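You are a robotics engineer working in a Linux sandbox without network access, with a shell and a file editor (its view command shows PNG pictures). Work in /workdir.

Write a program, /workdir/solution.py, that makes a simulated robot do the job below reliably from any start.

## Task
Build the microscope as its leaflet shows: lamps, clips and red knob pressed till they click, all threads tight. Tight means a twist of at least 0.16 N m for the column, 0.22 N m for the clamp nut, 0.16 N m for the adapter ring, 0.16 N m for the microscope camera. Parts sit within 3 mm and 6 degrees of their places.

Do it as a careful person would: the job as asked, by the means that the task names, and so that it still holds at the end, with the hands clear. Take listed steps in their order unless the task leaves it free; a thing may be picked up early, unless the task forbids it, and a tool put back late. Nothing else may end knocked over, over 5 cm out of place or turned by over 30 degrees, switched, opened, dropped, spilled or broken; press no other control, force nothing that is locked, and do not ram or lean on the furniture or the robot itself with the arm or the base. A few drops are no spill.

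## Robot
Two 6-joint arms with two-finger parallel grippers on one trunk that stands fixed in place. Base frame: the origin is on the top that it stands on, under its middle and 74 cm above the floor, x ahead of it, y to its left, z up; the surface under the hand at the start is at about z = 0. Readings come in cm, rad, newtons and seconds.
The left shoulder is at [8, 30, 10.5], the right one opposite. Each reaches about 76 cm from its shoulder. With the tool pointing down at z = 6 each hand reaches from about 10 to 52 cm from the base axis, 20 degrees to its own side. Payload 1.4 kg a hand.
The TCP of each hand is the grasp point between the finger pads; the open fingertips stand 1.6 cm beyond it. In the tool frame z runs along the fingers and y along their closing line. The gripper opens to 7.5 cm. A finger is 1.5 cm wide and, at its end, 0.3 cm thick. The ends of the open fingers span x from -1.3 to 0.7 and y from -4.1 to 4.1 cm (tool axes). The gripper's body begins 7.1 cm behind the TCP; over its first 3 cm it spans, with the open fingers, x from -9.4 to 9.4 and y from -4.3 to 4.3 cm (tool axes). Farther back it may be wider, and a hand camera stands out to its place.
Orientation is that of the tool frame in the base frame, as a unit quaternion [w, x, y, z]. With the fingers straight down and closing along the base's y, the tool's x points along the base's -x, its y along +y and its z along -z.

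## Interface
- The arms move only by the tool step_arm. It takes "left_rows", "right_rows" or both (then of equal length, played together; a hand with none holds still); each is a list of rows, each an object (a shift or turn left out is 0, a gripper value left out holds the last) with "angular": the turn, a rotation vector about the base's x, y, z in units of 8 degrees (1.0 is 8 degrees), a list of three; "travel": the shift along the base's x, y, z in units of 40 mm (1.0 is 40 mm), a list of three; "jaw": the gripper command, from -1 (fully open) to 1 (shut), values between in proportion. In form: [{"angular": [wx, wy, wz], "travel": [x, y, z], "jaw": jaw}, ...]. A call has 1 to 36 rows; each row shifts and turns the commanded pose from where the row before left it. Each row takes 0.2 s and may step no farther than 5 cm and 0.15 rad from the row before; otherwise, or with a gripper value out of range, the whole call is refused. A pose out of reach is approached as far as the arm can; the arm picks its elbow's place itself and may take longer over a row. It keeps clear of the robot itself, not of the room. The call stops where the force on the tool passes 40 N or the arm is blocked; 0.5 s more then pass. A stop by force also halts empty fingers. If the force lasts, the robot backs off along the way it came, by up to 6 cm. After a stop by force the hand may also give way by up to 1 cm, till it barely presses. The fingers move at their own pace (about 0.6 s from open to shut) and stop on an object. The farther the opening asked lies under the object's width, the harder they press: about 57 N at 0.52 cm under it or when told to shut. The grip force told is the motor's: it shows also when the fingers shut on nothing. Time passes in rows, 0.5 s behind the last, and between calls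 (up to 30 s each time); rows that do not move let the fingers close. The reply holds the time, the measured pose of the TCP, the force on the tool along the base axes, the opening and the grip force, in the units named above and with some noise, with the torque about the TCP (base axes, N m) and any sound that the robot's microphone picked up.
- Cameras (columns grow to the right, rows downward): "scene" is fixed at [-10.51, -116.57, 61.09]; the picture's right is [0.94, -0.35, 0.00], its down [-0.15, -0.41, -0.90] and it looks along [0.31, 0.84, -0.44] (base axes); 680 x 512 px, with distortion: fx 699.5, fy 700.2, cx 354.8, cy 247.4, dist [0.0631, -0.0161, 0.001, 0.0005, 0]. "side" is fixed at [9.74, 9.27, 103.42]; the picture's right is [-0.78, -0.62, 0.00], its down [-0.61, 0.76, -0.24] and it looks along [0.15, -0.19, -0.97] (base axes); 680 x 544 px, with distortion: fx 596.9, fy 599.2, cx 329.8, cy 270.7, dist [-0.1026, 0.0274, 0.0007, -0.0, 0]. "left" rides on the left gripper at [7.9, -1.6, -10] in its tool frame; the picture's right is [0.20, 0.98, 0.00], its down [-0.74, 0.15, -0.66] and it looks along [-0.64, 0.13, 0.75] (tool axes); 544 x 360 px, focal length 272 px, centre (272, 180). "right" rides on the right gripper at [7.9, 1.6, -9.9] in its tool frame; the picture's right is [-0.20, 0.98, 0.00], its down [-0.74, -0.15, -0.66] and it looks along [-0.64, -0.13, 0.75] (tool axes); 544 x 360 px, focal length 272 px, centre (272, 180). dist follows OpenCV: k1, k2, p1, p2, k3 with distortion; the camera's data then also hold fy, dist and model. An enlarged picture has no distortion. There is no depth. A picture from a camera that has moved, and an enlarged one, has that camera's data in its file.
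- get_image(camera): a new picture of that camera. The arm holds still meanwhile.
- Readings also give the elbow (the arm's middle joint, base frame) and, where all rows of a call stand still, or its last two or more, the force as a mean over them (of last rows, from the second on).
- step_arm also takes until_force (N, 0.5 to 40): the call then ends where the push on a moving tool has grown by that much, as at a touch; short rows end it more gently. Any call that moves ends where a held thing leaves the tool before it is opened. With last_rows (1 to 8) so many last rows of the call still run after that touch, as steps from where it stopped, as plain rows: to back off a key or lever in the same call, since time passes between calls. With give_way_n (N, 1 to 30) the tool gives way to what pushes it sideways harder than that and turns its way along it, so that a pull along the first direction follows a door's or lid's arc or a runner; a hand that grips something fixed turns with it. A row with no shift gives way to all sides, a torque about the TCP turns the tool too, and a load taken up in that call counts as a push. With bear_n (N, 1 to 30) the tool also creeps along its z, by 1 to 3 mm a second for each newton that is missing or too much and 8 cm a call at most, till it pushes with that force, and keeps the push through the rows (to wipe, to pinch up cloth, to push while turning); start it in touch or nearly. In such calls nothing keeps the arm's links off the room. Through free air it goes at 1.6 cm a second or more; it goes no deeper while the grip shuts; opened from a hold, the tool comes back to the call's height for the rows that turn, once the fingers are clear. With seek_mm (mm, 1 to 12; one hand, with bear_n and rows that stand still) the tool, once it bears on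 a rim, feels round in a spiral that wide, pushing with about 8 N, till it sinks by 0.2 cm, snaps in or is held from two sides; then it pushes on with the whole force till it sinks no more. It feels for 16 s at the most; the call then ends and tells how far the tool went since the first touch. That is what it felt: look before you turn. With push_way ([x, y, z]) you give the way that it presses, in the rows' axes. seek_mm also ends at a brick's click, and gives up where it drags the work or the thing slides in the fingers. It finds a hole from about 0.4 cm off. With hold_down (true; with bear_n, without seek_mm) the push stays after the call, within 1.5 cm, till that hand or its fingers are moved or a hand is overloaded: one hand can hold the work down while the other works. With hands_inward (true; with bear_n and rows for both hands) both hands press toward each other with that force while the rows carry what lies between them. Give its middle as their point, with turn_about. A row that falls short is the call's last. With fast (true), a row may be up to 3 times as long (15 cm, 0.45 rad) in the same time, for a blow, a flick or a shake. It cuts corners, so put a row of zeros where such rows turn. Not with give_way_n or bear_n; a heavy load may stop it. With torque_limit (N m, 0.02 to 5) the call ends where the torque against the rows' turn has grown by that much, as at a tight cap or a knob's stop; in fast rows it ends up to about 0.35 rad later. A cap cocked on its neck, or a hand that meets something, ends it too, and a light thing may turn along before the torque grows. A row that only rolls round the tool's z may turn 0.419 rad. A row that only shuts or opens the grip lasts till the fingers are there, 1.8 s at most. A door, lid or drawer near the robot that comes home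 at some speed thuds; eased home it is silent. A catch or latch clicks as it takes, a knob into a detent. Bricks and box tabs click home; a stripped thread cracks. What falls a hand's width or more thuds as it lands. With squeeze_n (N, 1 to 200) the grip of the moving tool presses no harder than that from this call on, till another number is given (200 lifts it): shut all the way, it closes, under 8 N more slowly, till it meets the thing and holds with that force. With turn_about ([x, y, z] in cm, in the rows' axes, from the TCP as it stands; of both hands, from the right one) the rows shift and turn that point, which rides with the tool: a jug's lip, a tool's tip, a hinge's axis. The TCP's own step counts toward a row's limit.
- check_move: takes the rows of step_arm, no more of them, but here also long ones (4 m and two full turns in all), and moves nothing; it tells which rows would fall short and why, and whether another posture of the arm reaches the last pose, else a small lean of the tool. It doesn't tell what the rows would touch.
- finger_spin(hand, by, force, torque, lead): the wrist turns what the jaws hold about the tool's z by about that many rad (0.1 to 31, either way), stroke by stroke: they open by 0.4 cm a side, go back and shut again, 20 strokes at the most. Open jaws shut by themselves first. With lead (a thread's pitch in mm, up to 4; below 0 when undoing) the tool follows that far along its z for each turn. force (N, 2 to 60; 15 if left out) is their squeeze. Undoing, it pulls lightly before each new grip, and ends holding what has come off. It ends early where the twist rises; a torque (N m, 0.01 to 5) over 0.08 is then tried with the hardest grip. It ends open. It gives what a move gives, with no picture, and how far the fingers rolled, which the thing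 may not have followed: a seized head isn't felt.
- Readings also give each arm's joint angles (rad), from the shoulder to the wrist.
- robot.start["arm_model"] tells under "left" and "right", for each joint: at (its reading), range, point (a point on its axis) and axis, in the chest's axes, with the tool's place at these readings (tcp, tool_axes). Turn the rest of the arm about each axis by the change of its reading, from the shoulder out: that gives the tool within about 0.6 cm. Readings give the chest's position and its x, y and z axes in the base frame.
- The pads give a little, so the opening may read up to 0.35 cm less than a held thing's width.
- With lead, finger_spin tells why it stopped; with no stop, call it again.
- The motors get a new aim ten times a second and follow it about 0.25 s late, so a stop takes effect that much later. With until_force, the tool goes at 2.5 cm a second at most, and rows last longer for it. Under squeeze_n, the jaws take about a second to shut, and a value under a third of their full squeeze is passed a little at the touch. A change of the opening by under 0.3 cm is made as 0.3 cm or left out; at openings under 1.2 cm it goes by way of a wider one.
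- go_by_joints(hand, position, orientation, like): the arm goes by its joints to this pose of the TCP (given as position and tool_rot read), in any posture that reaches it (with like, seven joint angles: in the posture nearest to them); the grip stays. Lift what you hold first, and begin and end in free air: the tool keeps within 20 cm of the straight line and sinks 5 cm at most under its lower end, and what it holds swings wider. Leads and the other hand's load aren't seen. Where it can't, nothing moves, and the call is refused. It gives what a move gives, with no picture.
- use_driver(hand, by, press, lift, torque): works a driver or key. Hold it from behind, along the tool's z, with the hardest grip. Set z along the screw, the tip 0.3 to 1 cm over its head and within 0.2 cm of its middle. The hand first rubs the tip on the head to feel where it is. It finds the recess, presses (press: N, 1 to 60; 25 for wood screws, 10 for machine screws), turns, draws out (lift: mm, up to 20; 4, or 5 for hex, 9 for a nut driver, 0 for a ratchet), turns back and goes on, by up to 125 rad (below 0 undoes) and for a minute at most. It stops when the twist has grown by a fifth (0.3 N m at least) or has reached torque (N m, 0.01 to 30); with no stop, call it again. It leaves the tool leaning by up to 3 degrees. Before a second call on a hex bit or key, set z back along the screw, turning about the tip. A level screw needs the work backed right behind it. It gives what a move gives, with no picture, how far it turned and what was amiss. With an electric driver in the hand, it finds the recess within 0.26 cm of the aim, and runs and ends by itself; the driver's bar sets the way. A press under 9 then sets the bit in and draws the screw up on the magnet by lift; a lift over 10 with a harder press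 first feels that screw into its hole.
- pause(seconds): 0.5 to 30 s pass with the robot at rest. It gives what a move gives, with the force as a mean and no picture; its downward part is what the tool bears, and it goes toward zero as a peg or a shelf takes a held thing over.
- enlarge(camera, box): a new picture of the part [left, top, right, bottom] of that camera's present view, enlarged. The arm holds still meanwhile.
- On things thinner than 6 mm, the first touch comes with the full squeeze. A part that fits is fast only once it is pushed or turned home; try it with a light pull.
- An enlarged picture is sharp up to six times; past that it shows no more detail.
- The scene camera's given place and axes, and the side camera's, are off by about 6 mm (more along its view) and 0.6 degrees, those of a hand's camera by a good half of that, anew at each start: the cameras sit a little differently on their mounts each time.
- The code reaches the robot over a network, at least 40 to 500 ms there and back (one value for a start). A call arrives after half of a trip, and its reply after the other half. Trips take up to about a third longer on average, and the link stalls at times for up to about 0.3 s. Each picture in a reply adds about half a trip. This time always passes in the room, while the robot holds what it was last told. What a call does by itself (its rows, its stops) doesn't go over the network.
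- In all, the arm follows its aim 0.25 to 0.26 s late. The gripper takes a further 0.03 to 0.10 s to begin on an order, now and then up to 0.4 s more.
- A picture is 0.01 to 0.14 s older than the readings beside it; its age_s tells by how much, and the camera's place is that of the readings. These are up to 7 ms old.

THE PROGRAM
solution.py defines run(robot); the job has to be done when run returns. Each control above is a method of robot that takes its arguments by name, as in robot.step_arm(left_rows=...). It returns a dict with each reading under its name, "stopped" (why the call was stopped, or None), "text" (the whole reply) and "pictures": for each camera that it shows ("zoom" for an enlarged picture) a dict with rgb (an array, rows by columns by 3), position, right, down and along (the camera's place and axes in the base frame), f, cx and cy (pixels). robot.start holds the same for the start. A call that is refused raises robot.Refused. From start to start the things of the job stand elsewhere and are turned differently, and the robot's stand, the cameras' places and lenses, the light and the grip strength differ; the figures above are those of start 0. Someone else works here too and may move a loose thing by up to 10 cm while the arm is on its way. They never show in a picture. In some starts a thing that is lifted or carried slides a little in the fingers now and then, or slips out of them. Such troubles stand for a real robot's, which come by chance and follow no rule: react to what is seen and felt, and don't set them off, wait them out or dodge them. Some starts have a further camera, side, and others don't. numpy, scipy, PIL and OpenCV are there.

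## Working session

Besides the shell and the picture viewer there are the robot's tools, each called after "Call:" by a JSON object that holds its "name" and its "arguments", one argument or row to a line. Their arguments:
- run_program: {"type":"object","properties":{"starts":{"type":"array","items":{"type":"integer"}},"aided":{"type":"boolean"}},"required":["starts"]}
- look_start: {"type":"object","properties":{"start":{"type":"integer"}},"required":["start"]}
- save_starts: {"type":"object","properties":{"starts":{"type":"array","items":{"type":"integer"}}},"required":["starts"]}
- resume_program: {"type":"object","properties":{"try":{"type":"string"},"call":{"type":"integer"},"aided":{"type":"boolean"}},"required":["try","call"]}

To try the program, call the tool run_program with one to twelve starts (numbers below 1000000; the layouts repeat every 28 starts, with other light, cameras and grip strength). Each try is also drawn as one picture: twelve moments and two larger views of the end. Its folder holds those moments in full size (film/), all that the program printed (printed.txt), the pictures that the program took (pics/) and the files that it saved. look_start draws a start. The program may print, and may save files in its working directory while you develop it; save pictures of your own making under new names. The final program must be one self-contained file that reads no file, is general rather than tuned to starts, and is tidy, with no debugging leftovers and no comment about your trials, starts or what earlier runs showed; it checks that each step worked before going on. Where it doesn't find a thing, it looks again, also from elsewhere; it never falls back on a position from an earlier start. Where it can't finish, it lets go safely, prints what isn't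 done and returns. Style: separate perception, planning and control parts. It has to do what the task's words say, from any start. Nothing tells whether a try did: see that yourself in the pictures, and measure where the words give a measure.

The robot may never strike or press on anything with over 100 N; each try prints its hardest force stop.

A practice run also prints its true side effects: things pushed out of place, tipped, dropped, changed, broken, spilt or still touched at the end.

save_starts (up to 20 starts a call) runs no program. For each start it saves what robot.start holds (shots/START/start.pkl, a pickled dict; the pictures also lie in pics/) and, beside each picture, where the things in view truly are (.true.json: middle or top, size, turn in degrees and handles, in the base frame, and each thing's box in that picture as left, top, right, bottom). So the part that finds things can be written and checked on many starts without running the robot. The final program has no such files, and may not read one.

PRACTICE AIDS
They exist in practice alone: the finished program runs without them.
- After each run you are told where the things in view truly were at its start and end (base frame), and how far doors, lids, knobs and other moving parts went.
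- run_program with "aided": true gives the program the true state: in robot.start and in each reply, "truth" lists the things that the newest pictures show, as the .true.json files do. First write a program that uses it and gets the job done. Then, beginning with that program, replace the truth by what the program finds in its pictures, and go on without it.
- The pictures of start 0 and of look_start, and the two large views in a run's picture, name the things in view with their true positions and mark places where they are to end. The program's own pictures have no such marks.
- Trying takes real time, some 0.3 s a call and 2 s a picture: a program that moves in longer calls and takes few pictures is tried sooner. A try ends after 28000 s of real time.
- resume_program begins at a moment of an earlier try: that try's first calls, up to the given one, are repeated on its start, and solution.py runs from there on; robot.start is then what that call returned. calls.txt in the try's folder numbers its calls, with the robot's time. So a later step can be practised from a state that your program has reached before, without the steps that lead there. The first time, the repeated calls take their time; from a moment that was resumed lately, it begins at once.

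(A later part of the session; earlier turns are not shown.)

```bash
cd /workdir && cat src/h_grasp.py
```

```text
from g_plan import *

# =====================================================================================
# Planning, part 2: where each part belongs, and how to hold it on its way there.
# =====================================================================================

PAD = np.array([(x, 0, z) for x in np.arange(-2.5, 0.6, 0.1) for z in np.arange(-0.8, 1.45, 0.1)
                if x > -0.57 - 0.86 * (1.44 - z)])
LEANS = np.arange(-84, 91, 7) * DEG


class Grip:
    """Two opposite faces of a part: their distance, the heights they span, and the fingertips' height.

    Flat faces are met with the hand heading along them; round ones (along is None) from any side.
    A spare grip serves to move the part about or to steady it, but not to put it home.  All is told in a frame that
    is the part's own one turned by some angle about x."""

    leans, slack = LEANS, 1.3

    def __init__(self, width, span, tip, at=(0, 0), along=None, leeway=0, cost=0.0, spare=False, tipped=0):
        self.width, self.span, self.tip, self.at, self.cost, self.spare = width, span, tip, at, cost, spare
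        self.frame = pose(turn=rot(EX * tipped * DEG))
        self.middle = apply(self.frame, (*at, tip + 0.5))
        self.opening, self.ajar = min(width + self.slack, OPEN), min(width + 0.9, OPEN)
        self.round_about = self.opening if along is None else OPEN
        self.headings = DEG * (np.arange(0, 360, 12) if along is None else
                               np.add.outer((along, along + 180), np.arange(-leeway, leeway + 1, 12)).ravel())

    def attitudes(self, attempt):
        """Headings and leans to try; those of each further attempt lie between the ones before."""
        sideways, over = wrap(attempt * np.array([0.382, 0.586]), 1)
        return product(self.headings + sideways * 12 * DEG * (len(self.headings) > 2), self.leans + over * 5 * DEG)

    def tool(self, heading, lean):
        """The tool's pose in the part's frame."""
        turn = tool_turn(heading, lean)
        pad = PAD @ turn.T
        height = pad[:, 2] - pad[:, 2].min() + self.tip
        middle = pad[(height >= self.span[0]) & (height <= self.span[1])].mean(0)
        return self.frame @ pose((*(self.at - middle[:2]), self.tip - pad[:, 2].min()), turn)


class Pinch(Grip):
    """A spare grip on a narrow flange, from the side and with the fingers' straight edges."""

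    leans, slack = np.array([83, 88]) * DEG, 2.4

    def tool(self, heading, lean):
        turn = tool_turn(heading, lean)
        return pose(EZ * self.tip - turn @ (0.58, 0, 0.4), turn)


class Thread:
    """The twist (N m) that makes it tight, a squeeze (N) that slips well above that, and what turns along with it."""

    def __init__(self, tight, squeeze, drags=None):
        self.tight, self.squeeze, self.drags = tight, squeeze, drags


class Part:
    """joint tells how the part is joined to its host, and seat is its pose on that.

    Heights over the seat: depth is where it first meets the host, and rest where it stops before it is pressed or
    screwed; from slide it may go the rest of the way by itself.  The first lead of its way down is a loose fit.
    lift is how far it has to rise out of its holder, and play how far its yaw may be off (None: any yaw will do).
    sag is how it tilts (degrees about x and y) as long as it isn't clamped, and snap the push (N) that should make it click."""

    def __init__(self, joint, host, seat, depth, grips, rest=0.0, slide=0.0, lead=0.0, lift=0.0, play=None, weight=0.0,
                 sag=(0, 0), thread=None, snap=28):
        self.thread, self.snap = thread, snap
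        self.joint, self.host, self.seat, self.depth, self.grips = joint, host, upright(*seat), depth, grips
        self.rest, self.slide, self.lead, self.lift, self.weight = rest, slide, lead, lift, weight
        self.any_yaw, self.play = play is None, np.inf if play is None else play * DEG
        self.sag = pose(EZ * 2.6 * np.hypot(*sag) * DEG, rot(np.r_[sag, 0] * DEG))


def on_stud(z, grips, joint="loose", **options):
    return Part(joint, "base", (*COLUMN_AT, z), 22.56 - z, grips, **options)


def on_shaft(z, grips, **options):
    return on_stud(z, grips, lead=1.7, **options)


def far_ring(width, height, tip):
    return Grip(width, (0, height), tip, (0, -ARM_LENGTH), cost=0.5, spare=True)


PARTS = {
    "knob": Part("click", "base", (*KNOB_AT, 2.28), 1.04, [Grip(2.22, (0, 1.55), 0.4)], rest=0.24),
    "plate": Part("loose", "base", (*STAGE_AT, 2.0), 0.5, [Grip(5.98, (0, 0.56), -0.1), Grip(5.98, (0, 0.56), 0.25, cost=2)],
                  slide=0.5, lift=0.3),
    **{f"clip {i + 1}": Part("click", "base", (*at, 2.87), 0.7, [Grip(1.14, (0.2, 1.15), 0.42, along=90, leeway=48)],
                             rest=0.1, lift=0.7, play=3, snap=15) for i, at in enumerate(CLIPS_AT)},
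    **{f"lamp {i + 1}": Part("click", "base", (*at, 3.19), 1.0, [Grip(1.5, (0, 2.3), 0.95)], rest=0.2, lift=1.0, play=3)
       for i, at in enumerate(LAMPS_AT)},
    "column": Part("thread", "base", (*COLUMN_AT, 2.58), 1.47,
                   [Grip(2.0, (5, 18), z, cost=0.01 * z) for z in (7, 10, 13, 15.5)], rest=0.6, lift=2.0, weight=3.5,
                   thread=Thread(0.16, 50)),
    "collar": on_shaft(7.57, [Grip(3.56, (0, 1.18), 0.25)], slide=11),
    "lamp bracket": on_shaft(8.77, [Grip(3.4, (0, 1.96), 0.25), far_ring(6.6, 0.95, 0.25)], slide=10, play=0.8,
                             sag=(1.3, 0)),
    "spacer": on_shaft(10.77, [Grip(3.0, (0, 4.47), z) for z in (1.2, 2.6)], slide=8),
    "ring light": Part("loose", "lamp bracket", (0, -ARM_LENGTH, 0.28), 0.67, [Grip(5.6, (0, 2.19), 0.95)]),
    "focus arm": on_shaft(15.27, [Grip(3.6, (0, 3.96), z) for z in (0.8, 2.0)] + [far_ring(5.2, 2.96, 0.8)],
                          slide=3, play=0.8, weight=2.0, sag=(1.2, 0)),
    "screen bracket": on_shaft(19.27, [Grip(3.4, (0, 1.56), 0.25)]
                               + [Grip(2.3, (0, 1.76), 0.25, (x, 0), 0, spare=True) for x in (7, 9.5, 12)]
                               + [Grip(1.76, (-1.15, 1.15), -1.1, (x, 0.88), 0, spare=True, tipped=90) for x in (11, 13.5)],
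                               play=0.8, sag=(0, 6.5)),
    "washer": on_stud(20.87, [Grip(3.0, (0, 0.28), -0.3)], slide=0.9, lift=0.5, sag=(0, 6.5)),
    "nut": on_stud(21.17, [Grip(3.6, (0.8, 2.1), 0.5)], "thread", rest=0.75, thread=Thread(0.22, 40, "screen bracket")),
    "lens": Part("loose", "focus arm", (0, -ARM_LENGTH, -3.01), 5.97,
                 [Grip(3.42, (6.5, 8.89), 6.75), Pinch(4.4, (5.97, 6.48), 6.2, spare=True)], weight=2.0),
    "adapter": Part("thread", "lens", (0, 0, 8.89), 0.57, [Grip(3.6, (0, 1.78), 0.25), Grip(3.6, (0, 1.78), 0.8, cost=0.6)],
                    rest=0.25, thread=Thread(0.16, 20)),
    "camera": Part("thread", "adapter", (0, 0, 1.78), 0.57,
                   [Grip(4.8, (1.05, 3.95), z, along=a) for a in (0, 90) for z in (1.2, 2.0, 2.8)], rest=0.25,
                   thread=Thread(0.16, 22, "lens")),
    "monitor": Part("loose", "screen bracket", (9.47, 0, 0.66), 1.1,
                    [Grip(1.4, (0, 7.15), z, (x, 0), 0, cost=0.05 * abs(x))
                     for x in (-4.3, -2, 2, 4.3) for z in (2.5, 3.5, 4.5, 5.4)], lift=1.5, play=3, weight=1.5),
}


def seat_of(belief, name, z=0.0, yaw=0.0):
    return belief.place(PARTS[name].host) @ PARTS[name].seat @ upright(0, 0, z, yaw)


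def least_clearance(room, tools, body, limit=1.0):
    """The least clearance over some tool poses; -1 if one is out of reach."""
    postures = [room.reach(tool) for tool in tools]
    if any(q is None for q in postures):
        return -1.0
    least = limit
    for q in postures:
        least = min(least, room.clearance(q, body, limit))
        if least < 0:
            break
    return least


def way_out(room, tool, body, length=4.5):
    """The pose at the end of the freest straight way out from a tool pose, or None."""
    here, back = least_clearance(room, [tool], body), -tool[:3, 2]
    ahead = unit((tool[:3, 3] - arm_foot(room.hand)) * (1, 1, 0))
    plain = (back, EZ, unit(back + EZ), unit(back * (1, 1, 0)), unit(back * (1, 1, 0.3)), unit(EZ + 0.25 * ahead))
    slanting = [tool[:3, :3] @ unit((np.cos(a), np.sin(a), -z)) for z in (2, 1, 0.5, 0) for a in np.arange(8) * np.pi / 4]
    best, most = None, 0.0
    for far, ways, enough in ((length, plain, 1.2), (0.6 * length, plain, 1.2), (1.6 * length, plain, 0.5),
                              (length, slanting, 1.2), (0.6 * length, slanting, 0.5)):
        for way in ways:
            tools = [shifted(tool, s * way) for s in np.linspace(0, far, 2 + int(far / 0.8))[1:]]
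            end = least_clearance(room, tools[-1:], body, 1.6) if way.any() else -1
            if end > most + 0.1 and least_clearance(room, tools, body) > min(here - 0.08, 0.35):
                best, most = tools[-1], end
        if most > enough:
            break
    return best if most > 0.5 else None


class Putting:
    """How a held part is brought home: its yaw on the seat, how far it slides by itself, and a cost."""

    def __init__(self, room, name, grip, hold, yaw):
        part, self.yaw, self.cost = PARTS[name], yaw, np.inf
        self.tool = seat_of(room.belief, name, 0, yaw) @ hold
        shut, ajar = (hand_body(room.hand, round(min(grip.width + more, OPEN), 1)) for more in (0, 0.9))
        clear = least_clearance(room, [shifted(self.tool, EZ * (part.depth + 1.0))], shut)
        heights = np.linspace(part.depth, 0, 2 + int(part.depth / 0.8)) if part.slide > 1 else (part.depth, part.slide)
        self.slide = np.inf
        for height in heights if clear > 0.15 else ():
            here = least_clearance(room, [shifted(self.tool, EZ * height)], ajar)
            if here < (0.5 if height > part.slide > 1 or self.slide <= part.slide else 0.03):
                break
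            self.slide, clear = height, min(clear, here)
        if self.slide <= part.slide:
            room_left = min(joint_room(room.reach(shifted(self.tool, EZ * z))) for z in (self.slide, part.depth + 1.0))
            self.cost = (tight_cost(clear) + 0.15 * self.slide + 4 * max(0, 0.2 - room_left)
                         + press_cost(room, part, self.tool))


def tight_cost(clearance):
    return 0.25 / (clearance + 0.1)


def press_cost(room, part, tool):
    """A press is firmest where it leaves the soft wrist unloaded."""
    q = room.reach(tool) if part.joint == "click" else None
    return 0.0 if q is None else 8 * np.linalg.norm(weight_torques(room.hand, q)[3:])


def puttings(room, name, grip, hold):
    """The ways to put a part home that is held so (the tool's pose in its frame), the best first."""
    yaws = [] if grip.spare else np.arange(0, 360, 12) * DEG if PARTS[name].any_yaw else [0.0]
    return sorted([p for p in (Putting(room, name, grip, hold, yaw) for yaw in yaws) if p.cost < np.inf],
                  key=lambda p: p.cost)


class Taking:
    """One way for a hand to hold a part."""

    def __init__(self, hand, grip, heading, lean):
        self.hand, self.grip, self.heading, self.lean = hand, grip, heading, lean
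        self.hold, self.body = grip.tool(heading, lean), hand_body(hand, round(grip.opening, 1))

    def cost_at(self, room, place, lift):
        """The cost of taking the part at a place and lifting it; infinite where that can't be done."""
        tool = place @ self.hold
        low, high = room.reach(tool), room.reach(shifted(tool, EZ * lift))
        clear = -1 if low is None or high is None else room.clearance(low, self.body, 0.6)
        if clear < 0.1:
            return np.inf
        return (tight_cost(clear) + self.grip.cost + 0.5 * abs(self.lean - 20 * DEG) + 4 * max(0, 0.2 - joint_room(high))
                + 0.1 * np.abs(low[4:] - (np.pi / 2, 0)).sum() + 0.07 * max(0, -SIDE[self.hand] * tool[1, 3] - 12)
                + 0.8 * max(0, 2 - own_room(self.hand, room.belief.errors[self.hand].read_joints(low))))


@lru_cache(4)
def all_takings(name, attempt):
    """The holds in which the open hand is clear of the part itself."""
    takings = [Taking(hand, grip, *attitude) for hand in SIDE for grip in PARTS[name].grips for attitude in grip.attitudes(attempt)]
    return [t for t in takings if shape_of(name).distance(inv(t.hold), t.body.points, 0.5) > 0.3]


def ranked(pairs):
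    """The (cost, choice) pairs that are possible, the cheapest first."""
    return sorted([pair for pair in pairs if pair[0] < np.inf], key=lambda pair: pair[0])


class Planner:
    """Chooses how to get one part from where it is to its seat; shunned are (hand, tool pose) pairs that have failed."""

    def __init__(self, belief, name, shunned=(), attempt=0):
        self.belief, self.name, self.part, self.onward, self.shunned = belief, name, PARTS[name], {}, shunned
        self.takings = all_takings(name, attempt)
        self.rooms = {hand: Room(belief, hand, other_arm=False) for hand in SIDE}
        self.without = {hand: Room(belief, hand, [name, *belief.riders(name)], other_arm=False) for hand in SIDE}

    def onward_cost(self, taking):
        key = taking.hand, taking.grip, taking.lean, self.part.any_yaw or taking.heading
        if key not in self.onward:
            ways = puttings(self.without[taking.hand], self.name, taking.grip, taking.hold)
            self.onward[key] = ways[0].cost if ways else np.inf
        return self.onward[key]

    def pickings(self, lift):
        place = self.belief.place(self.name)
        found = ranked((t.cost_at(self.rooms[t.hand], place, lift), t) for t in self.takings)
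        return ranked((cost + self.drawback(t, place @ t.hold), t) for cost, t in found)

    def drawback(self, taking, tool):
        """The cost of taking a part unseen, or much as in an attempt that did not come off."""
        eye = apply(tool, CAMERA_MOUNT[taking.hand][:3, 3] - 2 * EZ)
        return (2.0 * self.without[taking.hand].hides(eye, tool[:3, 3])
                + sum(2.5 * max(0, 1 - gap(tool, old)[1] / 0.8) for hand, old in self.shunned if hand == taking.hand))

    def direct(self):
        """Holds that serve from where the part lies all the way to its seat, and keep well off the robot's body."""
        return ranked((cost + self.onward_cost(t), t) for cost, t in self.pickings(self.part.lift + 1.5)
                      if self.rooms[t.hand].reach(self.belief.place(self.name) @ t.hold, spare=0.8) is not None)

    def first_holds(self, spots):
        """The holds to start with, those that need no change of hold first."""
        yield from self.direct()[:25]
        for cost, way in self.detours(self.pickings(self.part.lift + 1.5), spots)[:25]:
            yield cost, way.first

    def in_place(self):
        """Holds for setting right a part that is on its host already."""
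        seat = seat_of(self.belief, self.name, 0, self.part.any_yaw * yaw_of(self.belief.local[self.name]))
        return ranked((cost + t.cost_at(self.without[t.hand], seat, 0) - 0.12 * np.hypot(*t.grip.at)
                       + press_cost(self.without[t.hand], self.part, seat @ t.hold), t) for cost, t in self.pickings(0))

    def finals(self, most, lowest=-np.inf):
        """Some good holds for putting the part home, in which no point of the hand is below a height on the part."""
        takings = [t for t in self.takings if apply(t.hold, t.body.points)[:, 2].min() > lowest]
        return some_of(ranked((self.onward_cost(t), t) for t in takings), most)

    def best_at(self, choices, place, lift):
        return ranked((cost + t.cost_at(self.without[t.hand], place, lift), t) for cost, t in choices)

    def partners(self, first, finals):
        return [(cost, t) for cost, t in finals if t.hand != first.hand and hands_apart(first, t) > 2.4]

    def by_table(self, firsts, seconds, spots):
        """Ways to set the part aside with one of the first holds, so that it can be taken with one of the second."""
        firsts, found = some_of(firsts, 40), []
        skin, tree = shape_of(self.name).skin(1.0), self.without["left"].trees[0][0]
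        for spot in spots if seconds else ():
            for yaw in np.arange(0, 360, 30) * DEG:
                place = upright(*spot, 0, yaw)
                if tree.query(apply(place, skin), distance_upper_bound=4)[0].min() > 3:
                    down = self.best_at(firsts, place, 3)
                    up = self.best_at(seconds, place, 3) if down else []
                    found += [(down[0][0] + up[0][0] + 2 / len(up), Detour(down[0][1], place))] if up else []
            if len(found) > 25:
                break
        return found

    def resting_places(self, taking, spots):
        return ranked(self.by_table([(0.0, taking)], [(0.0, taking)], spots))

    def by_hand(self, firsts):
        """Ways to pass the part from one of the first holds to the other hand."""
        finals, found = self.finals(12), []
        partners = {first: self.partners(first, finals) for _, first in firsts}
        firsts = [(cost, first) for cost, first in firsts if partners[first]]
        for _ in range(2000 if firsts else 0):
            place = upright(*RANDOM.uniform((16, -32, 6, 0), (42, 26, 18, 2 * np.pi)))
            place = place @ pose(turn=rot(EY * RANDOM.uniform(-0.6, 0.6)))
            for cost, first in self.best_at([firsts[i] for i in RANDOM.permutation(len(firsts))[:6]], place, 1)[:1]:
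                for more, final in self.best_at(partners[first], place, 1)[:1]:
                    postures = {t.hand: joints_for(t.hand, place @ t.hold) for t in (first, final)}
                    bodies = {t.hand: t.body.holding(shape_of(self.name), inv(t.hold)) for t in (first, final)}
                    if min(arms_apart(self.belief, postures),
                           *[self.without[hand].clearance(postures[hand], bodies[hand]) for hand in SIDE]) > 2.0:
                        found.append((cost + more + 0.3 * tilt_of(place), Detour(first, place, final)))
            if len(found) > 25:
                break
        return found

    def detours(self, firsts, spots):
        """Ways to get from one of the first holds to a final one, if need be by table and then from hand to hand."""
        found = self.by_table(firsts, self.finals(90, 0.13), spots) + self.by_hand(firsts)
        if not found:
            finals = self.finals(6)
            givers = [(0.0, t) for t in self.takings if abs(t.lean - 0.2) < 0.5 and self.partners(t, finals)]
            found = self.by_table(firsts, [givers[i] for i in thinned(len(givers), 90)], spots)
        return ranked(found)


class Detour:
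    """A change of hold: the first hold brings the part to a place, on the table or within the taker's reach."""

    def __init__(self, first, place, taker=None):
        self.first, self.place, self.taker = first, place, taker


def some_of(choices, most):
    """A sample of the better choices."""
    return [choices[i] for i in thinned(min(len(choices), 5 * most), most)]


def hands_apart(first, second):
    points = apply(inv(first.hold) @ second.hold, second.body.points)
    opening = round(first.grip.opening, 1)
    return min(shape.distance(np.eye(4), points, 5.0)
               for shape in (fingers_shape(opening), palm_shape(opening), camera_shape(first.hand)))


def arms_apart(belief, postures, openings=None):
    left, right = (belief.arm_things(hand, postures[hand], openings and openings[hand]) for hand in SIDE)
    points = np.vstack([apply(place, shape.skin(1.3)) for shape, place in left])
    return min(shape.distance(place, points, 5.0) for shape, place in right)


class Turning:
    """The longest stroke that a hand can make round a seated part: its first heading and its length."""

    def __init__(self, room, name, grip, lean):
        self.belief, self.name, self.hand, self.grip, self.lean = room.belief, name, room.hand, grip, lean
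        self.body, self.whole = hand_body(room.hand, round(grip.round_about, 1)), self
        self.first, angles = 0.0, np.arange(0, 360, 6) * DEG
        free = [room.reach(tool, 0.1) is not None and room.reach(shifted(tool, EZ), 0.07) is not None
                and least_clearance(room, [tool], self.body) > 0.5 for tool in map(self.tool, angles)]
        start, count = longest_run(free * 2)
        self.length = min(count - 1, 24) * 6 * DEG
        self.first = self.heading((start + (count - 1) / 2) * 6 * DEG - self.length / 2)

    @property
    def cost(self):
        return self.grip.cost + 0.5 * abs(self.lean - 30 * DEG) - self.length

    @property
    def is_useful(self):
        """A square part can be gripped afresh only a quarter turn back."""
        return self.length > (29 if is_round(self.name) else 95) * DEG

    def heading(self, angle):
        return self.first - angle

    def tool(self, angle, height=0.0):
        """The tool's pose at an angle along the stroke."""
        return seat_of(self.belief, self.name, height) @ self.grip.tool(self.heading(angle), self.lean)

    def arc(self, start, end, height=0.0):
        return [self.tool(angle, height) for angle in np.linspace(start, end, 2 + int(abs(end - start) / (7.9 * DEG)))]

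    def beside(self, helper, opening):
        """The longest part of the stroke that keeps clear of the other arm; a square part is kept hold of meanwhile."""
        angles, part, other = np.arange(0, self.length + 0.01, 12 * DEG), copy(self), OTHER[self.hand]
        own, margin = (self.grip.round_about, 2.4) if is_round(self.name) else (self.grip.width, 1.75)
        free = [arms_apart(self.belief, {self.hand: joints_for(self.hand, self.tool(angle)), other: helper},
                           {self.hand: own, other: opening}) > margin for angle in angles]
        if not all(free):
            start, count = longest_run(free)
            part.first, part.length = self.heading(angles[start]), (count - 1) * 12 * DEG
        return part


def longest_run(flags):
    """Where the longest run of true flags begins, and its length."""
    runs = [[*flags, False].index(False, i) - i for i in range(len(flags))]
    return int(np.argmax(runs)), max(runs)


def turnings(belief, name):
    """The ways to turn a part on its thread, the best first."""
    found = []
    for hand in SIDE:
        room = Room(belief, hand, [name], other_arm=False)
        for grip in {grip.tip: grip for grip in PARTS[name].grips}.values():
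            for lean in grip.leans[grip.leans > 0]:
                skin = hand_body(hand, round(grip.round_about, 1)).points
                if all(shape_of(name).distance(upright(0, 0, 0, yaw), apply(grip.tool(0, lean), skin), 1.0) > 0.3
                       for yaw in (0, np.pi / 4)):
                    found.append(Turning(room, name, grip, lean))
    return sorted([turning for turning in found if turning.is_useful], key=lambda turning: turning.cost)


def steadied_turnings(belief, name, planner):
    """Ways to turn a part, each with a hold of the other hand on what would turn along."""
    held, found = PARTS[name].thread.drags, []
    holds, ways = planner(held).in_place(), turnings(belief, name)
    for hand in SIDE:
        best = sorted([way for way in ways if way.hand == hand], key=lambda way: -way.grip.tip)[:4]
        for cost, taking in some_of([(cost, t) for cost, t in holds if t.hand != hand and t.grip.spare], 50):
            helper = joints_for(taking.hand, belief.place(held) @ taking.hold)
            parts = [way.beside(helper, taking.grip.ajar) for way in best]
            found += [(part.cost + 0.3 * cost, (part, taking)) for part in parts if part.length > 29 * DEG]
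    return ranked(found)


def anchorings(belief, planner):
    """Holds of the right hand on the screen bracket that leave the left one room at the focus arm."""
    def postures(name, hand):
        return [(cost, t, joints_for(hand, belief.place(name) @ t.hold))
                for cost, t in planner(name).in_place() if t.hand == hand and t.grip.spare]

    rings = postures("focus arm", "left")[:3]
    return [(cost, t) for cost, t, q in postures("screen bracket", "right")[:40]
            if any(arms_apart(belief, {"left": ring, "right": q}, dict(left=OPEN, right=t.grip.width)) > 3.5 for _, _, ring in rings)]
```

```bash
cd /workdir && cat src/g_plan.py src/f_find.py
```

```text
from f_find import *

# =====================================================================================
# Planning, part 1: clearance, paths and viewpoints.  Joints and poses are the true ones.
# =====================================================================================

JOINT_LEVER = np.array([42.0, 42.0, 34.0, 22.0, 18.0, 10.0])
JOINT_MARGIN = 0.05
RANDOM = np.random.default_rng(0)


class Trouble(Exception):
    """A step that did not come off."""


class NoWay(Trouble):
    """A move that can't be planned."""


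@lru_cache(2)
def keep_out(hand):
    """Points that fence off the robot's mast, the other arm's foot, the leaflets at the back and the bench to the left."""
    up, along = np.mgrid[0:30:0.9, -34:60:0.9].reshape(2, -1)
    leaflets = np.c_[np.where(along < 34, 51.0, 47.0) + 0.6 * up, along, up][(along < 15) | (along > 34)]
    others = Shape(box((13, 60), (37, 62), (0, 3.5), BLACK), box((50.5, 60), (14, 37), (0, 5), BLACK), *MAST.solids,
                   rod(7.0, (0, 17), BLACK, arm_foot(OTHER[hand])[:2]))
    return np.vstack([leaflets, others.skin(0.9)])


class Body:
    """Balls that stand for a hand and what it holds, bunched for a quick first test."""

    def __init__(self, points, radii):
        self.points, self.radii = points, np.broadcast_to(radii, len(points))
        self.bunch = np.unique(np.floor(points / 4), axis=0, return_inverse=True)[1].ravel()
        members = [self.bunch == i for i in range(self.bunch.max() + 1)]
        self.middles = np.array([points[m].mean(0) for m in members])
        self.reaches = np.array([(np.linalg.norm(points[m] - middle, axis=1) + self.radii[m]).max()
                                 for m, middle in zip(members, self.middles)])

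    def holding(self, shape, place):
        skin = apply(place, shape.skin(0.5))
        return Body(np.vstack([self.points, skin]), np.r_[self.radii, np.full(len(skin), 0.05)])


@lru_cache(64)
def hand_body(hand, opening):
    fingers = fingers_shape(opening)
    tips, roots = fingers.skin(0.4), fingers.skin(0.9)
    groups = [(tips[tips[:, 2] > -1.0], 0.03), (roots[roots[:, 2] <= -1.0], 0.15),
              (palm_shape(opening).skin(1.3), 0.3), (camera_shape(hand).skin(1.0), 0.2)]
    return Body(np.vstack([p for p, _ in groups]), np.concatenate([np.full(len(p), r) for p, r in groups]))


def segment_distance(points, a, b):
    s = np.clip((points - a) @ (b - a) / ((b - a) @ (b - a)), 0, 1)
    return np.linalg.norm(points - a - s[:, None] * (b - a), axis=1)


@lru_cache(2)
def hand_outline(hand):
    """Points on an open hand, and how much nearer than its fingers each may come to the robot's body."""
    groups = [(fingers_shape(OPEN).skin(1.6), 0.0), (palm_shape(OPEN).skin(2.0), 0.7), (camera_shape(hand).skin(1.6), 1.0)]
    return np.vstack([p for p, _ in groups]), np.concatenate([np.full(len(p), slack) for p, slack in groups])


def own_room(hand, q):
    """How far a hand is from the zones round its arm's foot, shoulder and upper arm that the robot refuses to enter."""
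    if q[2] + 0.3 * q[3] < 2.3:
        return np.inf
    (tool, joints, _), (points, slack) = chain(hand, q), hand_outline(hand)
    points = apply(tool, points)
    foot = np.linalg.norm(np.maximum(np.abs(points - joints[0]) - (3.2, 8.1, 5.7), 0), axis=1) - 1.8
    shoulder = np.linalg.norm(points - joints[0] - 10.1 * EZ, axis=1) - 7.4
    return (np.min([foot, shoulder, segment_distance(points, joints[1], joints[2]) - 4.5], axis=0) + slack).min()


class Room:
    """All that one arm has to keep clear of; on its ways it also keeps above some level."""

    def __init__(self, belief, hand, leave_out=(), extra=(), other_arm=True, swept=(), apart=1.5, level=0.0):
        self.belief, self.hand, self.level = belief, hand, level
        things = belief.things([*leave_out, *belief.held(hand)])
        points = [keep_out(hand), *[apply(place, shape.skin(0.3 if shape.reach < 11 else 0.4)) for shape, place in things],
                  *[apply(place, shape.skin(0.9)) for shape, place in extra]]
        self.trees = [(cKDTree(np.vstack(points), balanced_tree=False, compact_nodes=False), 0.0)]
        if other_arm:
            points = [apply(place, shape.skin(1.3)) for shape, place in [*belief.arm_things(OTHER[hand]), *swept]]
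            self.trees.append((cKDTree(np.vstack(points), balanced_tree=False, compact_nodes=False), apart))

    def body(self, opening=None):
        """The hand as it is now, with what it holds."""
        belief = self.belief
        body = hand_body(self.hand, round(belief.opening[self.hand] if opening is None else opening, 1))
        for name in belief.held(self.hand):
            body = body.holding(shape_of(name), inv(belief.place(self.hand)) @ belief.place(name))
        return body

    def reach(self, tool, margin=JOINT_MARGIN, spare=0.0):
        """Joints for a tool pose, or None where the arm doesn't get there with some joint travel and room to spare."""
        q = joints_for(self.hand, tool)
        if joint_room(q) < 0:
            return None
        read = self.belief.errors[self.hand].read_joints(q)
        return q if joint_room(read) > margin and own_room(self.hand, read) > spare else None

    def clearance(self, q, body, limit=3.0):
        tool, joints = skeleton(self.hand, q)
        middles, points = apply(tool, body.middles), apply(tool, body.points)
        own = np.minimum(segment_distance(middles, joints[0], joints[1]) - 4.6,
                         segment_distance(middles, joints[1], joints[2]) - 3.8) - 0.6 * body.reaches
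        links = np.vstack([np.linspace(joints[1], joints[2], 8)[2:], np.linspace(joints[2], joints[3], 9)[1:],
                           np.linspace(joints[4], joints[5], 3)])
        lens = apply(tool, camera_stalk(self.hand)[1:])
        least = min(limit, own.min(), own_room(self.hand, q) + 0.8, segment_distance(lens, joints[2], joints[3])[0] - 4.6,
                    (points[:, 2] - body.radii).min() + 0.15, links[:, 2].min() - LINK_RADIUS)
        for tree, apart in self.trees:
            def distances(spots, radii):
                return tree.query(spots, distance_upper_bound=max(least + apart, 0) + np.max(radii))[0] - radii - apart

            near = (distances(middles, body.reaches) < least)[body.bunch]
            least = min(least, distances(links, LINK_RADIUS).min())
            if near.any():
                least = min(least, distances(points[near], body.radii[near]).min())
        return least

    def headroom(self, q, body):
        return apply(chain(self.hand, q)[0], body.points)[:, 2].min() - self.level if self.level else 99.0

    def hides(self, eye, spot):
        """Whether something stands between an eye and the surroundings of a spot."""
        return self.trees[0][0].query(np.linspace(eye, spot + 3 * unit(eye - spot), 12), distance_upper_bound=1)[0].min() < 0.9

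    def sweep(self, a, b, body):
        """How far any point of the hand goes, about, between two postures."""
        corners = body.middles[thinned(len(body.middles), 12)]
        tracks = np.array([apply(chain(self.hand, q)[0], corners) for q in np.linspace(a, b, 3)])
        return np.linalg.norm(np.diff(tracks, axis=0), axis=2).sum(0).max() * 1.1 + 1e-3

    def path(self, start, goal, body, rounds=3):
        """Postures from start to goal between which the arm can go straight by its joints."""
        for wanted, count in ((2.2, 120), (1.6, 250), (1.0, 500))[:rounds]:
            route = Route(self, body, start, goal, wanted).search(count)
            if route:
                return route
        raise NoWay(f"no free path for the {self.hand} arm")


class Route:
    """A search from both ends for a way that keeps a wanted clearance, less only where the ends force it to."""

    def __init__(self, room, body, start, goal, wanted):
        self.room, self.body, self.start, self.goal, self.wanted = room, body, start, goal, wanted
        self.ends = [(q, room.clearance(q, body) - 0.15, room.headroom(q, body) - 1.0) for q in (start, goal)]

    def spare(self, q):
        need = min(self.wanted, *[clear + 0.08 * effort(q, end) for end, clear, _ in self.ends])
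        height = min(self.wanted, *[head + 0.1 * self.wanted * effort(q, end) for end, _, head in self.ends])
        return min(self.room.clearance(q, self.body, self.wanted + 2.5) - need, self.room.headroom(q, self.body) - height)

    def advance(self, a, b):
        """b if the arm gets there from a, or else a posture on the way there."""
        length, s, safe = self.room.sweep(a, b, self.body), 0.0, 0.0
        while s < 1:
            spare = self.spare(a + s * (b - a))
            if spare < 0:
                return a + 0.7 * safe * (b - a)
            s, safe = s + (spare + 0.25 * self.wanted) / length, s
        return b

    def waypoints(self, count):
        """Postures to route through: the ends raised or drawn back, and random ones round the direct way."""
        tools = [chain(self.room.hand, q)[0] for q in (self.start, self.goal)]
        found = [self.room.reach(shifted(tool, far * (-tool[:3, 2] if back else EZ)))
                 for far in (2.5, 6) for back in (False, True) for tool in tools]
        for _ in range(count):
            s, wide = np.clip(RANDOM.uniform(-0.3, 1.3), 0, 1), RANDOM.uniform(0.1, 1.3)
            aside = wide * RANDOM.normal((0, -0.25, -0.1, -0.1, 0, 0), (0.2, 0.3, 0.3, 0.3, 0.25, 0.3))
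            found.append(np.clip(self.start + s * (self.goal - self.start) + aside, JOINT_LOW + 0.12, JOINT_HIGH - 0.12))
        return (q for q in found if joint_room(q) > 0 and knuckle_out(self.room.hand, q) > 7 and self.spare(q) > 0.2)

    def search(self, count):
        if self.advance(self.start, self.goal) is self.goal:
            return [self.start, self.goal]
        trees = [[self.start]], [[self.goal]]
        for target in self.waypoints(count):
            branches = []
            for tree in trees:
                branch = min(tree, key=lambda way: effort(way[-1], target))
                branches.append(branch + [self.advance(branch[-1], target)])
                if effort(*branches[-1][-2:]) > 1:
                    tree.append(branches[-1])
            if all(branch[-1] is target for branch in branches):
                return self.shortened(branches[0] + branches[1][-2::-1])
        return None

    def shortened(self, way):
        for _ in range(12):
            i = 0
            while i < len(way) - 2:
                j = next(j for j in range(len(way) - 1, i, -1) if j == i + 1 or self.advance(way[i], way[j]) is way[j])
                way, i = way[:i + 1] + way[j:], i + 1
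            if len(way) > 2:
                k = RANDOM.integers(1, len(way) - 1)
                nearer = way[k] + 0.3 * (way[k - 1] + RANDOM.uniform() * (way[k + 1] - way[k - 1]) - way[k])
                if self.advance(way[k - 1], nearer) is nearer and self.advance(nearer, way[k + 1]) is way[k + 1]:
                    way = way[:k] + [nearer] + way[k + 1:]
        return way


def knuckle_out(hand, q):
    _, joints, axes = chain(hand, q)
    return (joints[4] - joints[0]) @ np.cross(axes[1], EZ)


def effort(a, b):
    return np.linalg.norm((a - b) * JOINT_LEVER)


def viewpoints(room, points, distance, dislike, things=()):
    """Unlike postures from which a hand's camera sees some points, the best first.

    dislike rates the directions from the points to the eye."""
    belief, hand, target = room.belief, room.hand, np.mean(points, axis=0)
    now, mount, body = belief.errors[hand].true_joints(), belief.local[hand + " eye"], room.body()
    options = []
    for heading in np.arange(0, 360, 15) * DEG:
        for lean in np.arange(-50, 71, 10) * DEG:
            turn = tool_turn(heading, lean)
            for column in (0, -0.55, 0.55):
                ray = unit((column, -0.3, 1))
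                way = -turn @ mount[:3, :3] @ ray
                rating = dislike(way)
                for far in (0.85, 1, 1.2, 1.5, 1.9) if rating < 9 else ():
                    q = joints_for(hand, pose(target - turn @ apply(mount, ray * far * distance), turn))
                    if joint_room(q) > 0.12:
                        options.append((rating + 2 * abs(far - 1) + abs(column) + effort(q, now) / 60, q))
    ready, given = [], []
    for cost, q in sorted(options, key=lambda option: option[0]) + [(np.inf, None)]:
        while ready and ready[0][0] <= cost:
            best = ready.pop(0)[1]
            if all(effort(best, old) > 22 for old in given):
                given.append(best)
                yield best
        if q is not None and knuckle_out(hand, q) > 8 and min(room.clearance(q, body), room.headroom(q, body)) > 2.0:
            hidden = 1 - share_seen(apply(chain(hand, q)[0], mount[:3, 3]), np.array(points), things)
            ready = sorted(ready + [(cost + 4 * hidden, q)], key=lambda option: option[0])
from e_belief import *

# =====================================================================================
# Perception, part 3: searching a picture for a thing whose place is not known.
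# =====================================================================================

PICTURE, FOCAL = np.array([544, 360]), 272.4
KIT_AREA, TABLE_AREA = ((9.0, 53.0), (-58.0, 37.0)), ((2.0, 53.0), (-60.0, 37.0))


class Paint:
    """Spots on a shape and round it, with the colour that the shape has there."""

    def __init__(self, view, shape, place, around=(), most=14):
        eye, middle = view.camera[:3, 3], apply(place, shape.middle)
        corners = view.project(apply(place, shape.skin(1.0)))
        low, high = corners.min(0), corners.max(0)
        step = np.sqrt(np.prod(high - low)) / 36
        grid = np.stack(np.meshgrid(*[np.arange(a - 6 * step, b + 6 * step, step) for a, b in zip(low, high)]), -1)
        rays = view.rays(grid.reshape(-1, 2))
        length, which, colour = cast([(shape, place), *around], eye, rays)
        tone = np.log(colour + 25).astype(np.float32)
        picture, own, near = tone.reshape(*grid.shape[:2], 3), (which == 0).reshape(grid.shape[:2]), np.ones((3, 3), np.uint8)
        even = (cv2.dilate(picture, near) - cv2.erode(picture, near)).max(2) < 0.3
        inner = np.flatnonzero(cv2.erode(np.uint8(own), near) & even)
        apart = cv2.distanceTransform(np.uint8(~own), cv2.DIST_L2, 3).ravel()
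        outer = np.flatnonzero((apart > 2.5) & (apart < 4.5) & (which < 0))
        hue = np.round((tone[inner, 0] - tone[inner, 2]) / 0.8) + 5 * (colour[inner].max(1) < 90)
        groups = sorted([inner[hue == h] for h in np.unique(hue)], key=len, reverse=True)
        groups = [g for g in groups if len(g) > 0.03 * len(inner)]
        random = np.random.default_rng(0)
        groups = [random.permutation(g)[:most if i == 0 else most // 3] for i, g in enumerate(groups)]
        groups.append(random.permutation(outer)[:most // 2])
        spots = np.concatenate(groups)
        depth = np.where(which[spots] == 0, length[spots], np.linalg.norm(middle - eye))
        self.points = apply(inv(place), eye + depth[:, None] * rays[spots])
        self.group = np.repeat(np.arange(len(groups)), [len(g) for g in groups])
        self.tone, self.around = tone[spots], self.group == len(groups) - 1
        self.tone[self.around] = np.median(tone[groups[0]], axis=0)

    def agreement(self, view, pixels, free):
        """How well, from 0 to 1, the picture has these colours at the pixels (..., spot, 2) that are free."""
        miss = view.sample(pixels) - self.tone
        light = miss.mean(-1)
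        hue = ((miss - light[..., None]) ** 2).sum(-1) / (0.17 + 0.3 * self.tone.std(1)) ** 2
        like = np.exp(-0.5 * (hue + (np.maximum(np.abs(light + 0.05) - 0.3, 0) / 0.2) ** 2))
        shares = [((like * free)[..., self.group == g].sum(-1) + 0.25) / (free[..., self.group == g].sum(-1) + 0.5)
                  for g in range(self.group.max() + 1)]
        merit = shares[0] * (1 - 0.5 * shares[-1])
        for share in shares[1:-1] if self.around.any() else ():
            merit = merit * (0.5 + 0.5 * share)
        return merit


def free_map(view, things):
    """A coarse picture that is 1 where no thing is in the way."""
    grid = np.stack(np.meshgrid(*[np.arange(2, n, 4) for n in view.size]), -1)
    free = cast(things, view.camera[:3, 3], view.rays(grid.reshape(-1, 2)))[1] < 0
    return cv2.erode(np.uint8(free.reshape(grid.shape[:2])), np.ones((2, 2)))


def is_free(view, free, pixels):
    cells = np.clip((pixels + 0.5) * free.shape[::-1] / view.size, 0, np.subtract(free.shape[::-1], 1)).astype(int)
    return view.inside(pixels, 1) & (free[cells[..., 1], cells[..., 0]] > 0)


def scan(view, shape, rests, area, free, most=3):
    """The likeliest places of a shape in a view; rests are the poses that it may have over a point of the table."""
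    eye = view.camera[:3, 3]
    size = np.ptp(apply(rests[0], shape.skin(1.0)), axis=0)
    step = max(0.05 * size[:2].max(), 0.18)
    spots = np.stack(np.meshgrid(*[np.arange(*span, step) for span in area], [0.0]), -1).reshape(-1, 3)
    lifted = spots + EZ * apply(rests[0], shape.middle)[2]
    spots = spots[is_free(view, free, view.project(lifted)) & (unit(eye - lifted)[:, 2] > 0.35)]
    if not len(spots):
        return []
    rests = [shifted(rest, -apply(rest, shape.middle) * (1, 1, 0)) for rest in rests]
    small = view.reduced(int(np.clip(0.9 * step / view.pixel_size(np.median(spots, axis=0)), 1, 6)))
    tiles = np.unique(np.round(unit(eye - spots)[:, :2] / np.clip(2.6 / size[2], 0.3, 3)), axis=0, return_inverse=True)[1].ravel()
    hopes = []
    for tile in range(tiles.max() + 1):
        some = spots[tiles == tile]
        for index, rest in enumerate(rests):
            if index % 6 == 0:
                paint = Paint(view, shape, shifted(rests[min(index + 3, len(rests) - 1)], some.mean(0)))
            pixels = small.project(apply(rest, paint.points) + some[:, None])
            shown = is_free(small, free, pixels)
            merit = paint.agreement(small, pixels, shown) * np.minimum(shown.mean(1) / 0.7, 1) ** 2
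            hopes += [(merit[i], index, some[i]) for i in np.argsort(-merit)[:600] if merit[i] > 0.15]
    bunches = {}
    for merit, index, spot in sorted(hopes, key=lambda hope: -hope[0])[:4000]:
        bunches.setdefault((index // 6, *np.round(spot[:2] / 7)), []).append((merit, shifted(rests[index], spot)))
    peaks = []
    for bunch in [bunch[:200] for bunch in bunches.values()][:14]:
        outline = Outline(small, shape, bunch[0][1], most=80)
        if len(outline.points) >= 12:
            pixels = small.project(np.array([apply(place, outline.points) for _, place in bunch]))
            merits = outline.response(pixels).mean(1) * np.sqrt([merit for merit, _ in bunch])
            peaks.append((merits.max(), bunch[merits.argmax()][1]))
    best = []
    for merit, place in sorted(peaks, key=lambda peak: -peak[0]):
        if all(gap(place, other)[0] > 1.0 or gap(place, other)[1] > 0.4 for _, other in best):
            best.append((merit, place))
    return [place for merit, place in best[:most] if merit > 0.6 * best[0][0]]


def in_plane(place, shift, yaw, height=0.02, tilt=0.15):
    """Covariance of a thing that stands on something level."""
    turn = carry(pose(turn=place[:3, :3].T))
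    return turn @ spread((shift, shift, height), (tilt, tilt, yaw)) @ turn.T


def likeness(fit, shape, around=()):
    """How much, from 0 to 1, a fit looks like the thing itself."""
    if fit.count < 20:
        return 0.0
    view, paint = fit.view, Paint(fit.view, shape, fit.place, [*around, *fit.view.hidden_by], 45)
    pixels = view.project(apply(fit.place, paint.points))
    skin = apply(fit.place, shape.skin(1.0))
    skin = skin[thinned(len(skin), 150)]
    shown = view.inside(view.project(skin)).mean() * share_seen(view.camera[:3, 3], skin, [*around, *view.hidden_by])
    return (fit.share * np.sqrt(paint.agreement(view, pixels, view.inside(pixels)))
            * min(1, shown / (0.6 if shape.reach > 10 else 0.8)))


class Eyes:
    """Takes pictures with the hands' cameras and keeps the belief in step with them."""

    def __init__(self, robot, belief):
        self.robot, self.belief, self.hints = robot, belief, {}
        self.seen, self.missed, self.gone = set(), set(), set()

    def view(self, picture, hand):
        belief = self.belief
        return View(picture, hand, belief.place(hand + " eye"), self.in_the_way(hand))

    def in_the_way(self, hand):
        """What a hand's camera sees of the robot."""
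        belief = self.belief
        own_arm = link_things(hand, belief.errors[hand].true_joints())[:2]
        return [*belief.hand_things(hand), *own_arm, *belief.arm_things(OTHER[hand]), (MAST, np.eye(4))]

    def picture(self, hand):
        return self.view(self.robot.get_image(camera=hand)["pictures"][hand], hand)

    def close_up(self, hand, points, margin=1.0):
        """An enlarged picture round some points."""
        local = apply(inv(self.belief.place(hand + " eye")), points)
        pixels = PICTURE / 2 + FOCAL * local[:, :2] / np.maximum(local[:, 2:], 1)
        size = np.ptp(pixels, axis=0) + 2 * margin * FOCAL / max(local[:, 2].min(), 5)
        size = PICTURE * np.clip((size / PICTURE).max(), 1 / 5, 1)
        if size[0] > 0.8 * PICTURE[0]:
            return self.picture(hand)
        corner = np.clip((pixels.min(0) + pixels.max(0) - size) / 2, 0, PICTURE - size)
        reply = self.robot.enlarge(camera=hand, box=[int(a) for a in (*corner, *(corner + size))])
        return self.view(reply["pictures"]["zoom"], hand)

    def fit(self, view, name, shape=None, **options):
        belief, eye = self.belief, view.hand + " eye"
        view.camera = belief.place(eye)
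        view.hidden_by = self.in_the_way(view.hand)
        if name.endswith("fingers"):
            view.hidden_by = view.hidden_by[1:]
        return Fit(view, shape or shape_of(name), belief.place(name), belief.doubt(name, eye),
                   belief.things([name]), **options)

    def accept(self, name, fit):
        view = fit.view
        self.belief.fuse(name, view.hand + " eye", inv(view.camera) @ fit.place, fit.information, fit.pull)

    def measure(self, view, name, least=0.62):
        """Fit a known thing in a view and take the result in if it is sound."""
        fit = self.fit(view, name)
        fit.sound = fit.count >= 25 and fit.share >= least and fit.surprise < 5.5
        if fit.sound:
            self.accept(name, fit)
            self.gone.discard(name)
        elif fit.count >= 50 and fit.share < 0.09 and self.belief.parent[name] is None:
            self.gone.add(name)
        if fit.sound or fit.count > 100:
            (self.seen if fit.sound else self.missed).add(self.belief.root(name))
        return fit

    def measure_widely(self, view, name):
        """Fit a thing that may lie some way off the place where it is believed to be."""
        arms = [link for link in self.belief.lineage(name) if link in ARMS and self.belief.parent[link] == "base"]
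        slack = [(name, spread((0.07, 0.07, 0.25) if arms else 0.35, 3))] + [(arm, spread(0, (0, 0, 4))) for arm in arms]
        for link, more in slack:
            self.belief.loosen(link, more)
        found = self.measure(view, name, 0.7).sound
        for link, more in () if found else slack:
            self.belief.loosen(link, -more)
        return found

    def measure_turned(self, view, name):
        """Fit a thing that is on its spot, but may have been turned any way."""
        belief, parent = self.belief, self.belief.parent[name]
        local, doubt = belief.local[name], belief.doubt(name, parent)

        def share_at(yaw):
            belief.put(name, local @ upright(0, 0, 0, yaw), spread((0.1, 0.1, 0.2), (2, 2, 6)), parent)
            fit = self.fit(view, name)
            return fit.share * min(1, fit.count / 120)

        share_at(max(np.arange(0, 360, 15) * DEG, key=share_at))
        found = self.measure(view, name, 0.78).sound
        if not found:
            belief.put(name, local, doubt, parent)
        return found

    def measure_fingers(self, view):
        name, opening = view.hand + " fingers", self.belief.opening[view.hand]
        fit = self.fit(view, name, fingers_shape(round(opening, 2)), rim_only=True)
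        if fit.share > 0.75 and fit.surprise < 5.5:
            self.accept(name, fit)

    def measure_all(self, view):
        """Fit the known things that a view shows fairly large, the surest first."""
        belief = self.belief
        shown = [name for name in belief.names()
                 if view.inside(view.project(apply(belief.place(name), shape_of(name).middle)), -20)
                 and shape_of(name).reach > 12 * view.pixel_size(belief.place(name)[:3, 3])]
        return {name: self.measure(view, name, 0.7) for name in sorted(shown, key=lambda n: -shape_of(n).reach)}

    def sightings(self, view, name, shape, poses, area):
        """The places in an area of the table where a view may show a thing, as (likeness, fit), the likeliest first."""
        belief, eye, others, found = self.belief, view.hand + " eye", self.belief.things(), []
        view.camera = belief.place(eye)
        free = free_map(view, view.hidden_by + others)
        for side, rests in enumerate(poses):
            for place in scan(view, shape, rests, area, free):
                if all(shape_of(other).reach < shape.reach for other in belief.clashing(shape, place)):
                    belief.put(name, place, in_plane(place, 0.1 * shape.reach + 0.2, 4))
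                    fit = Fit(view, shape, place, belief.doubt(name, eye), others)
                    fit.rest, fit.doubt, fit.odds = place, belief.doubt(name, eye), 0.85 if side else 1.0
                    found.append((fit.odds * likeness(fit, shape, others), fit))
                    belief.forget(name)
        return sorted(found, key=lambda sighting: -sighting[0])

    def search(self, view, name, poses, area, sure):
        """Look for a thing in a view, and closer at what is likeliest; an unsure sighting is kept as a hint."""
        belief, shape = self.belief, self.belief.with_fittings(name)
        for merit, first in self.sightings(view, name, shape, poses, area)[:1]:
            if merit < 0.3:
                break
            others = belief.things(belief.clashing(shape, first.place))
            close = self.close_up(view.hand, apply(first.place, shape.skin(1.0)), 1.5)
            fit = Fit(close, shape, first.place, first.doubt / 10, others)
            log("sighting", name, close.n, merit, first.odds * likeness(fit, shape, others), fit.share, fit.place[:2, 3])
            merit = first.odds * likeness(fit, shape, others)
            if merit > sure:
                place = turned(first.rest, EZ * rotvec(fit.place @ inv(first.rest))[2], first.rest[:3, 3])
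                belief.put(name, pose((*fit.place[:2, 3], place[2, 3]), place[:3, :3]), in_plane(place, 5, 8))
                self.accept(name, fit)
                self.hints.pop(name, None)
                return True
            if merit > max(0.3, self.hints.get(name, (0,))[0]):
                self.hints[name] = merit, apply(fit.place, shape.middle)
        return False
```

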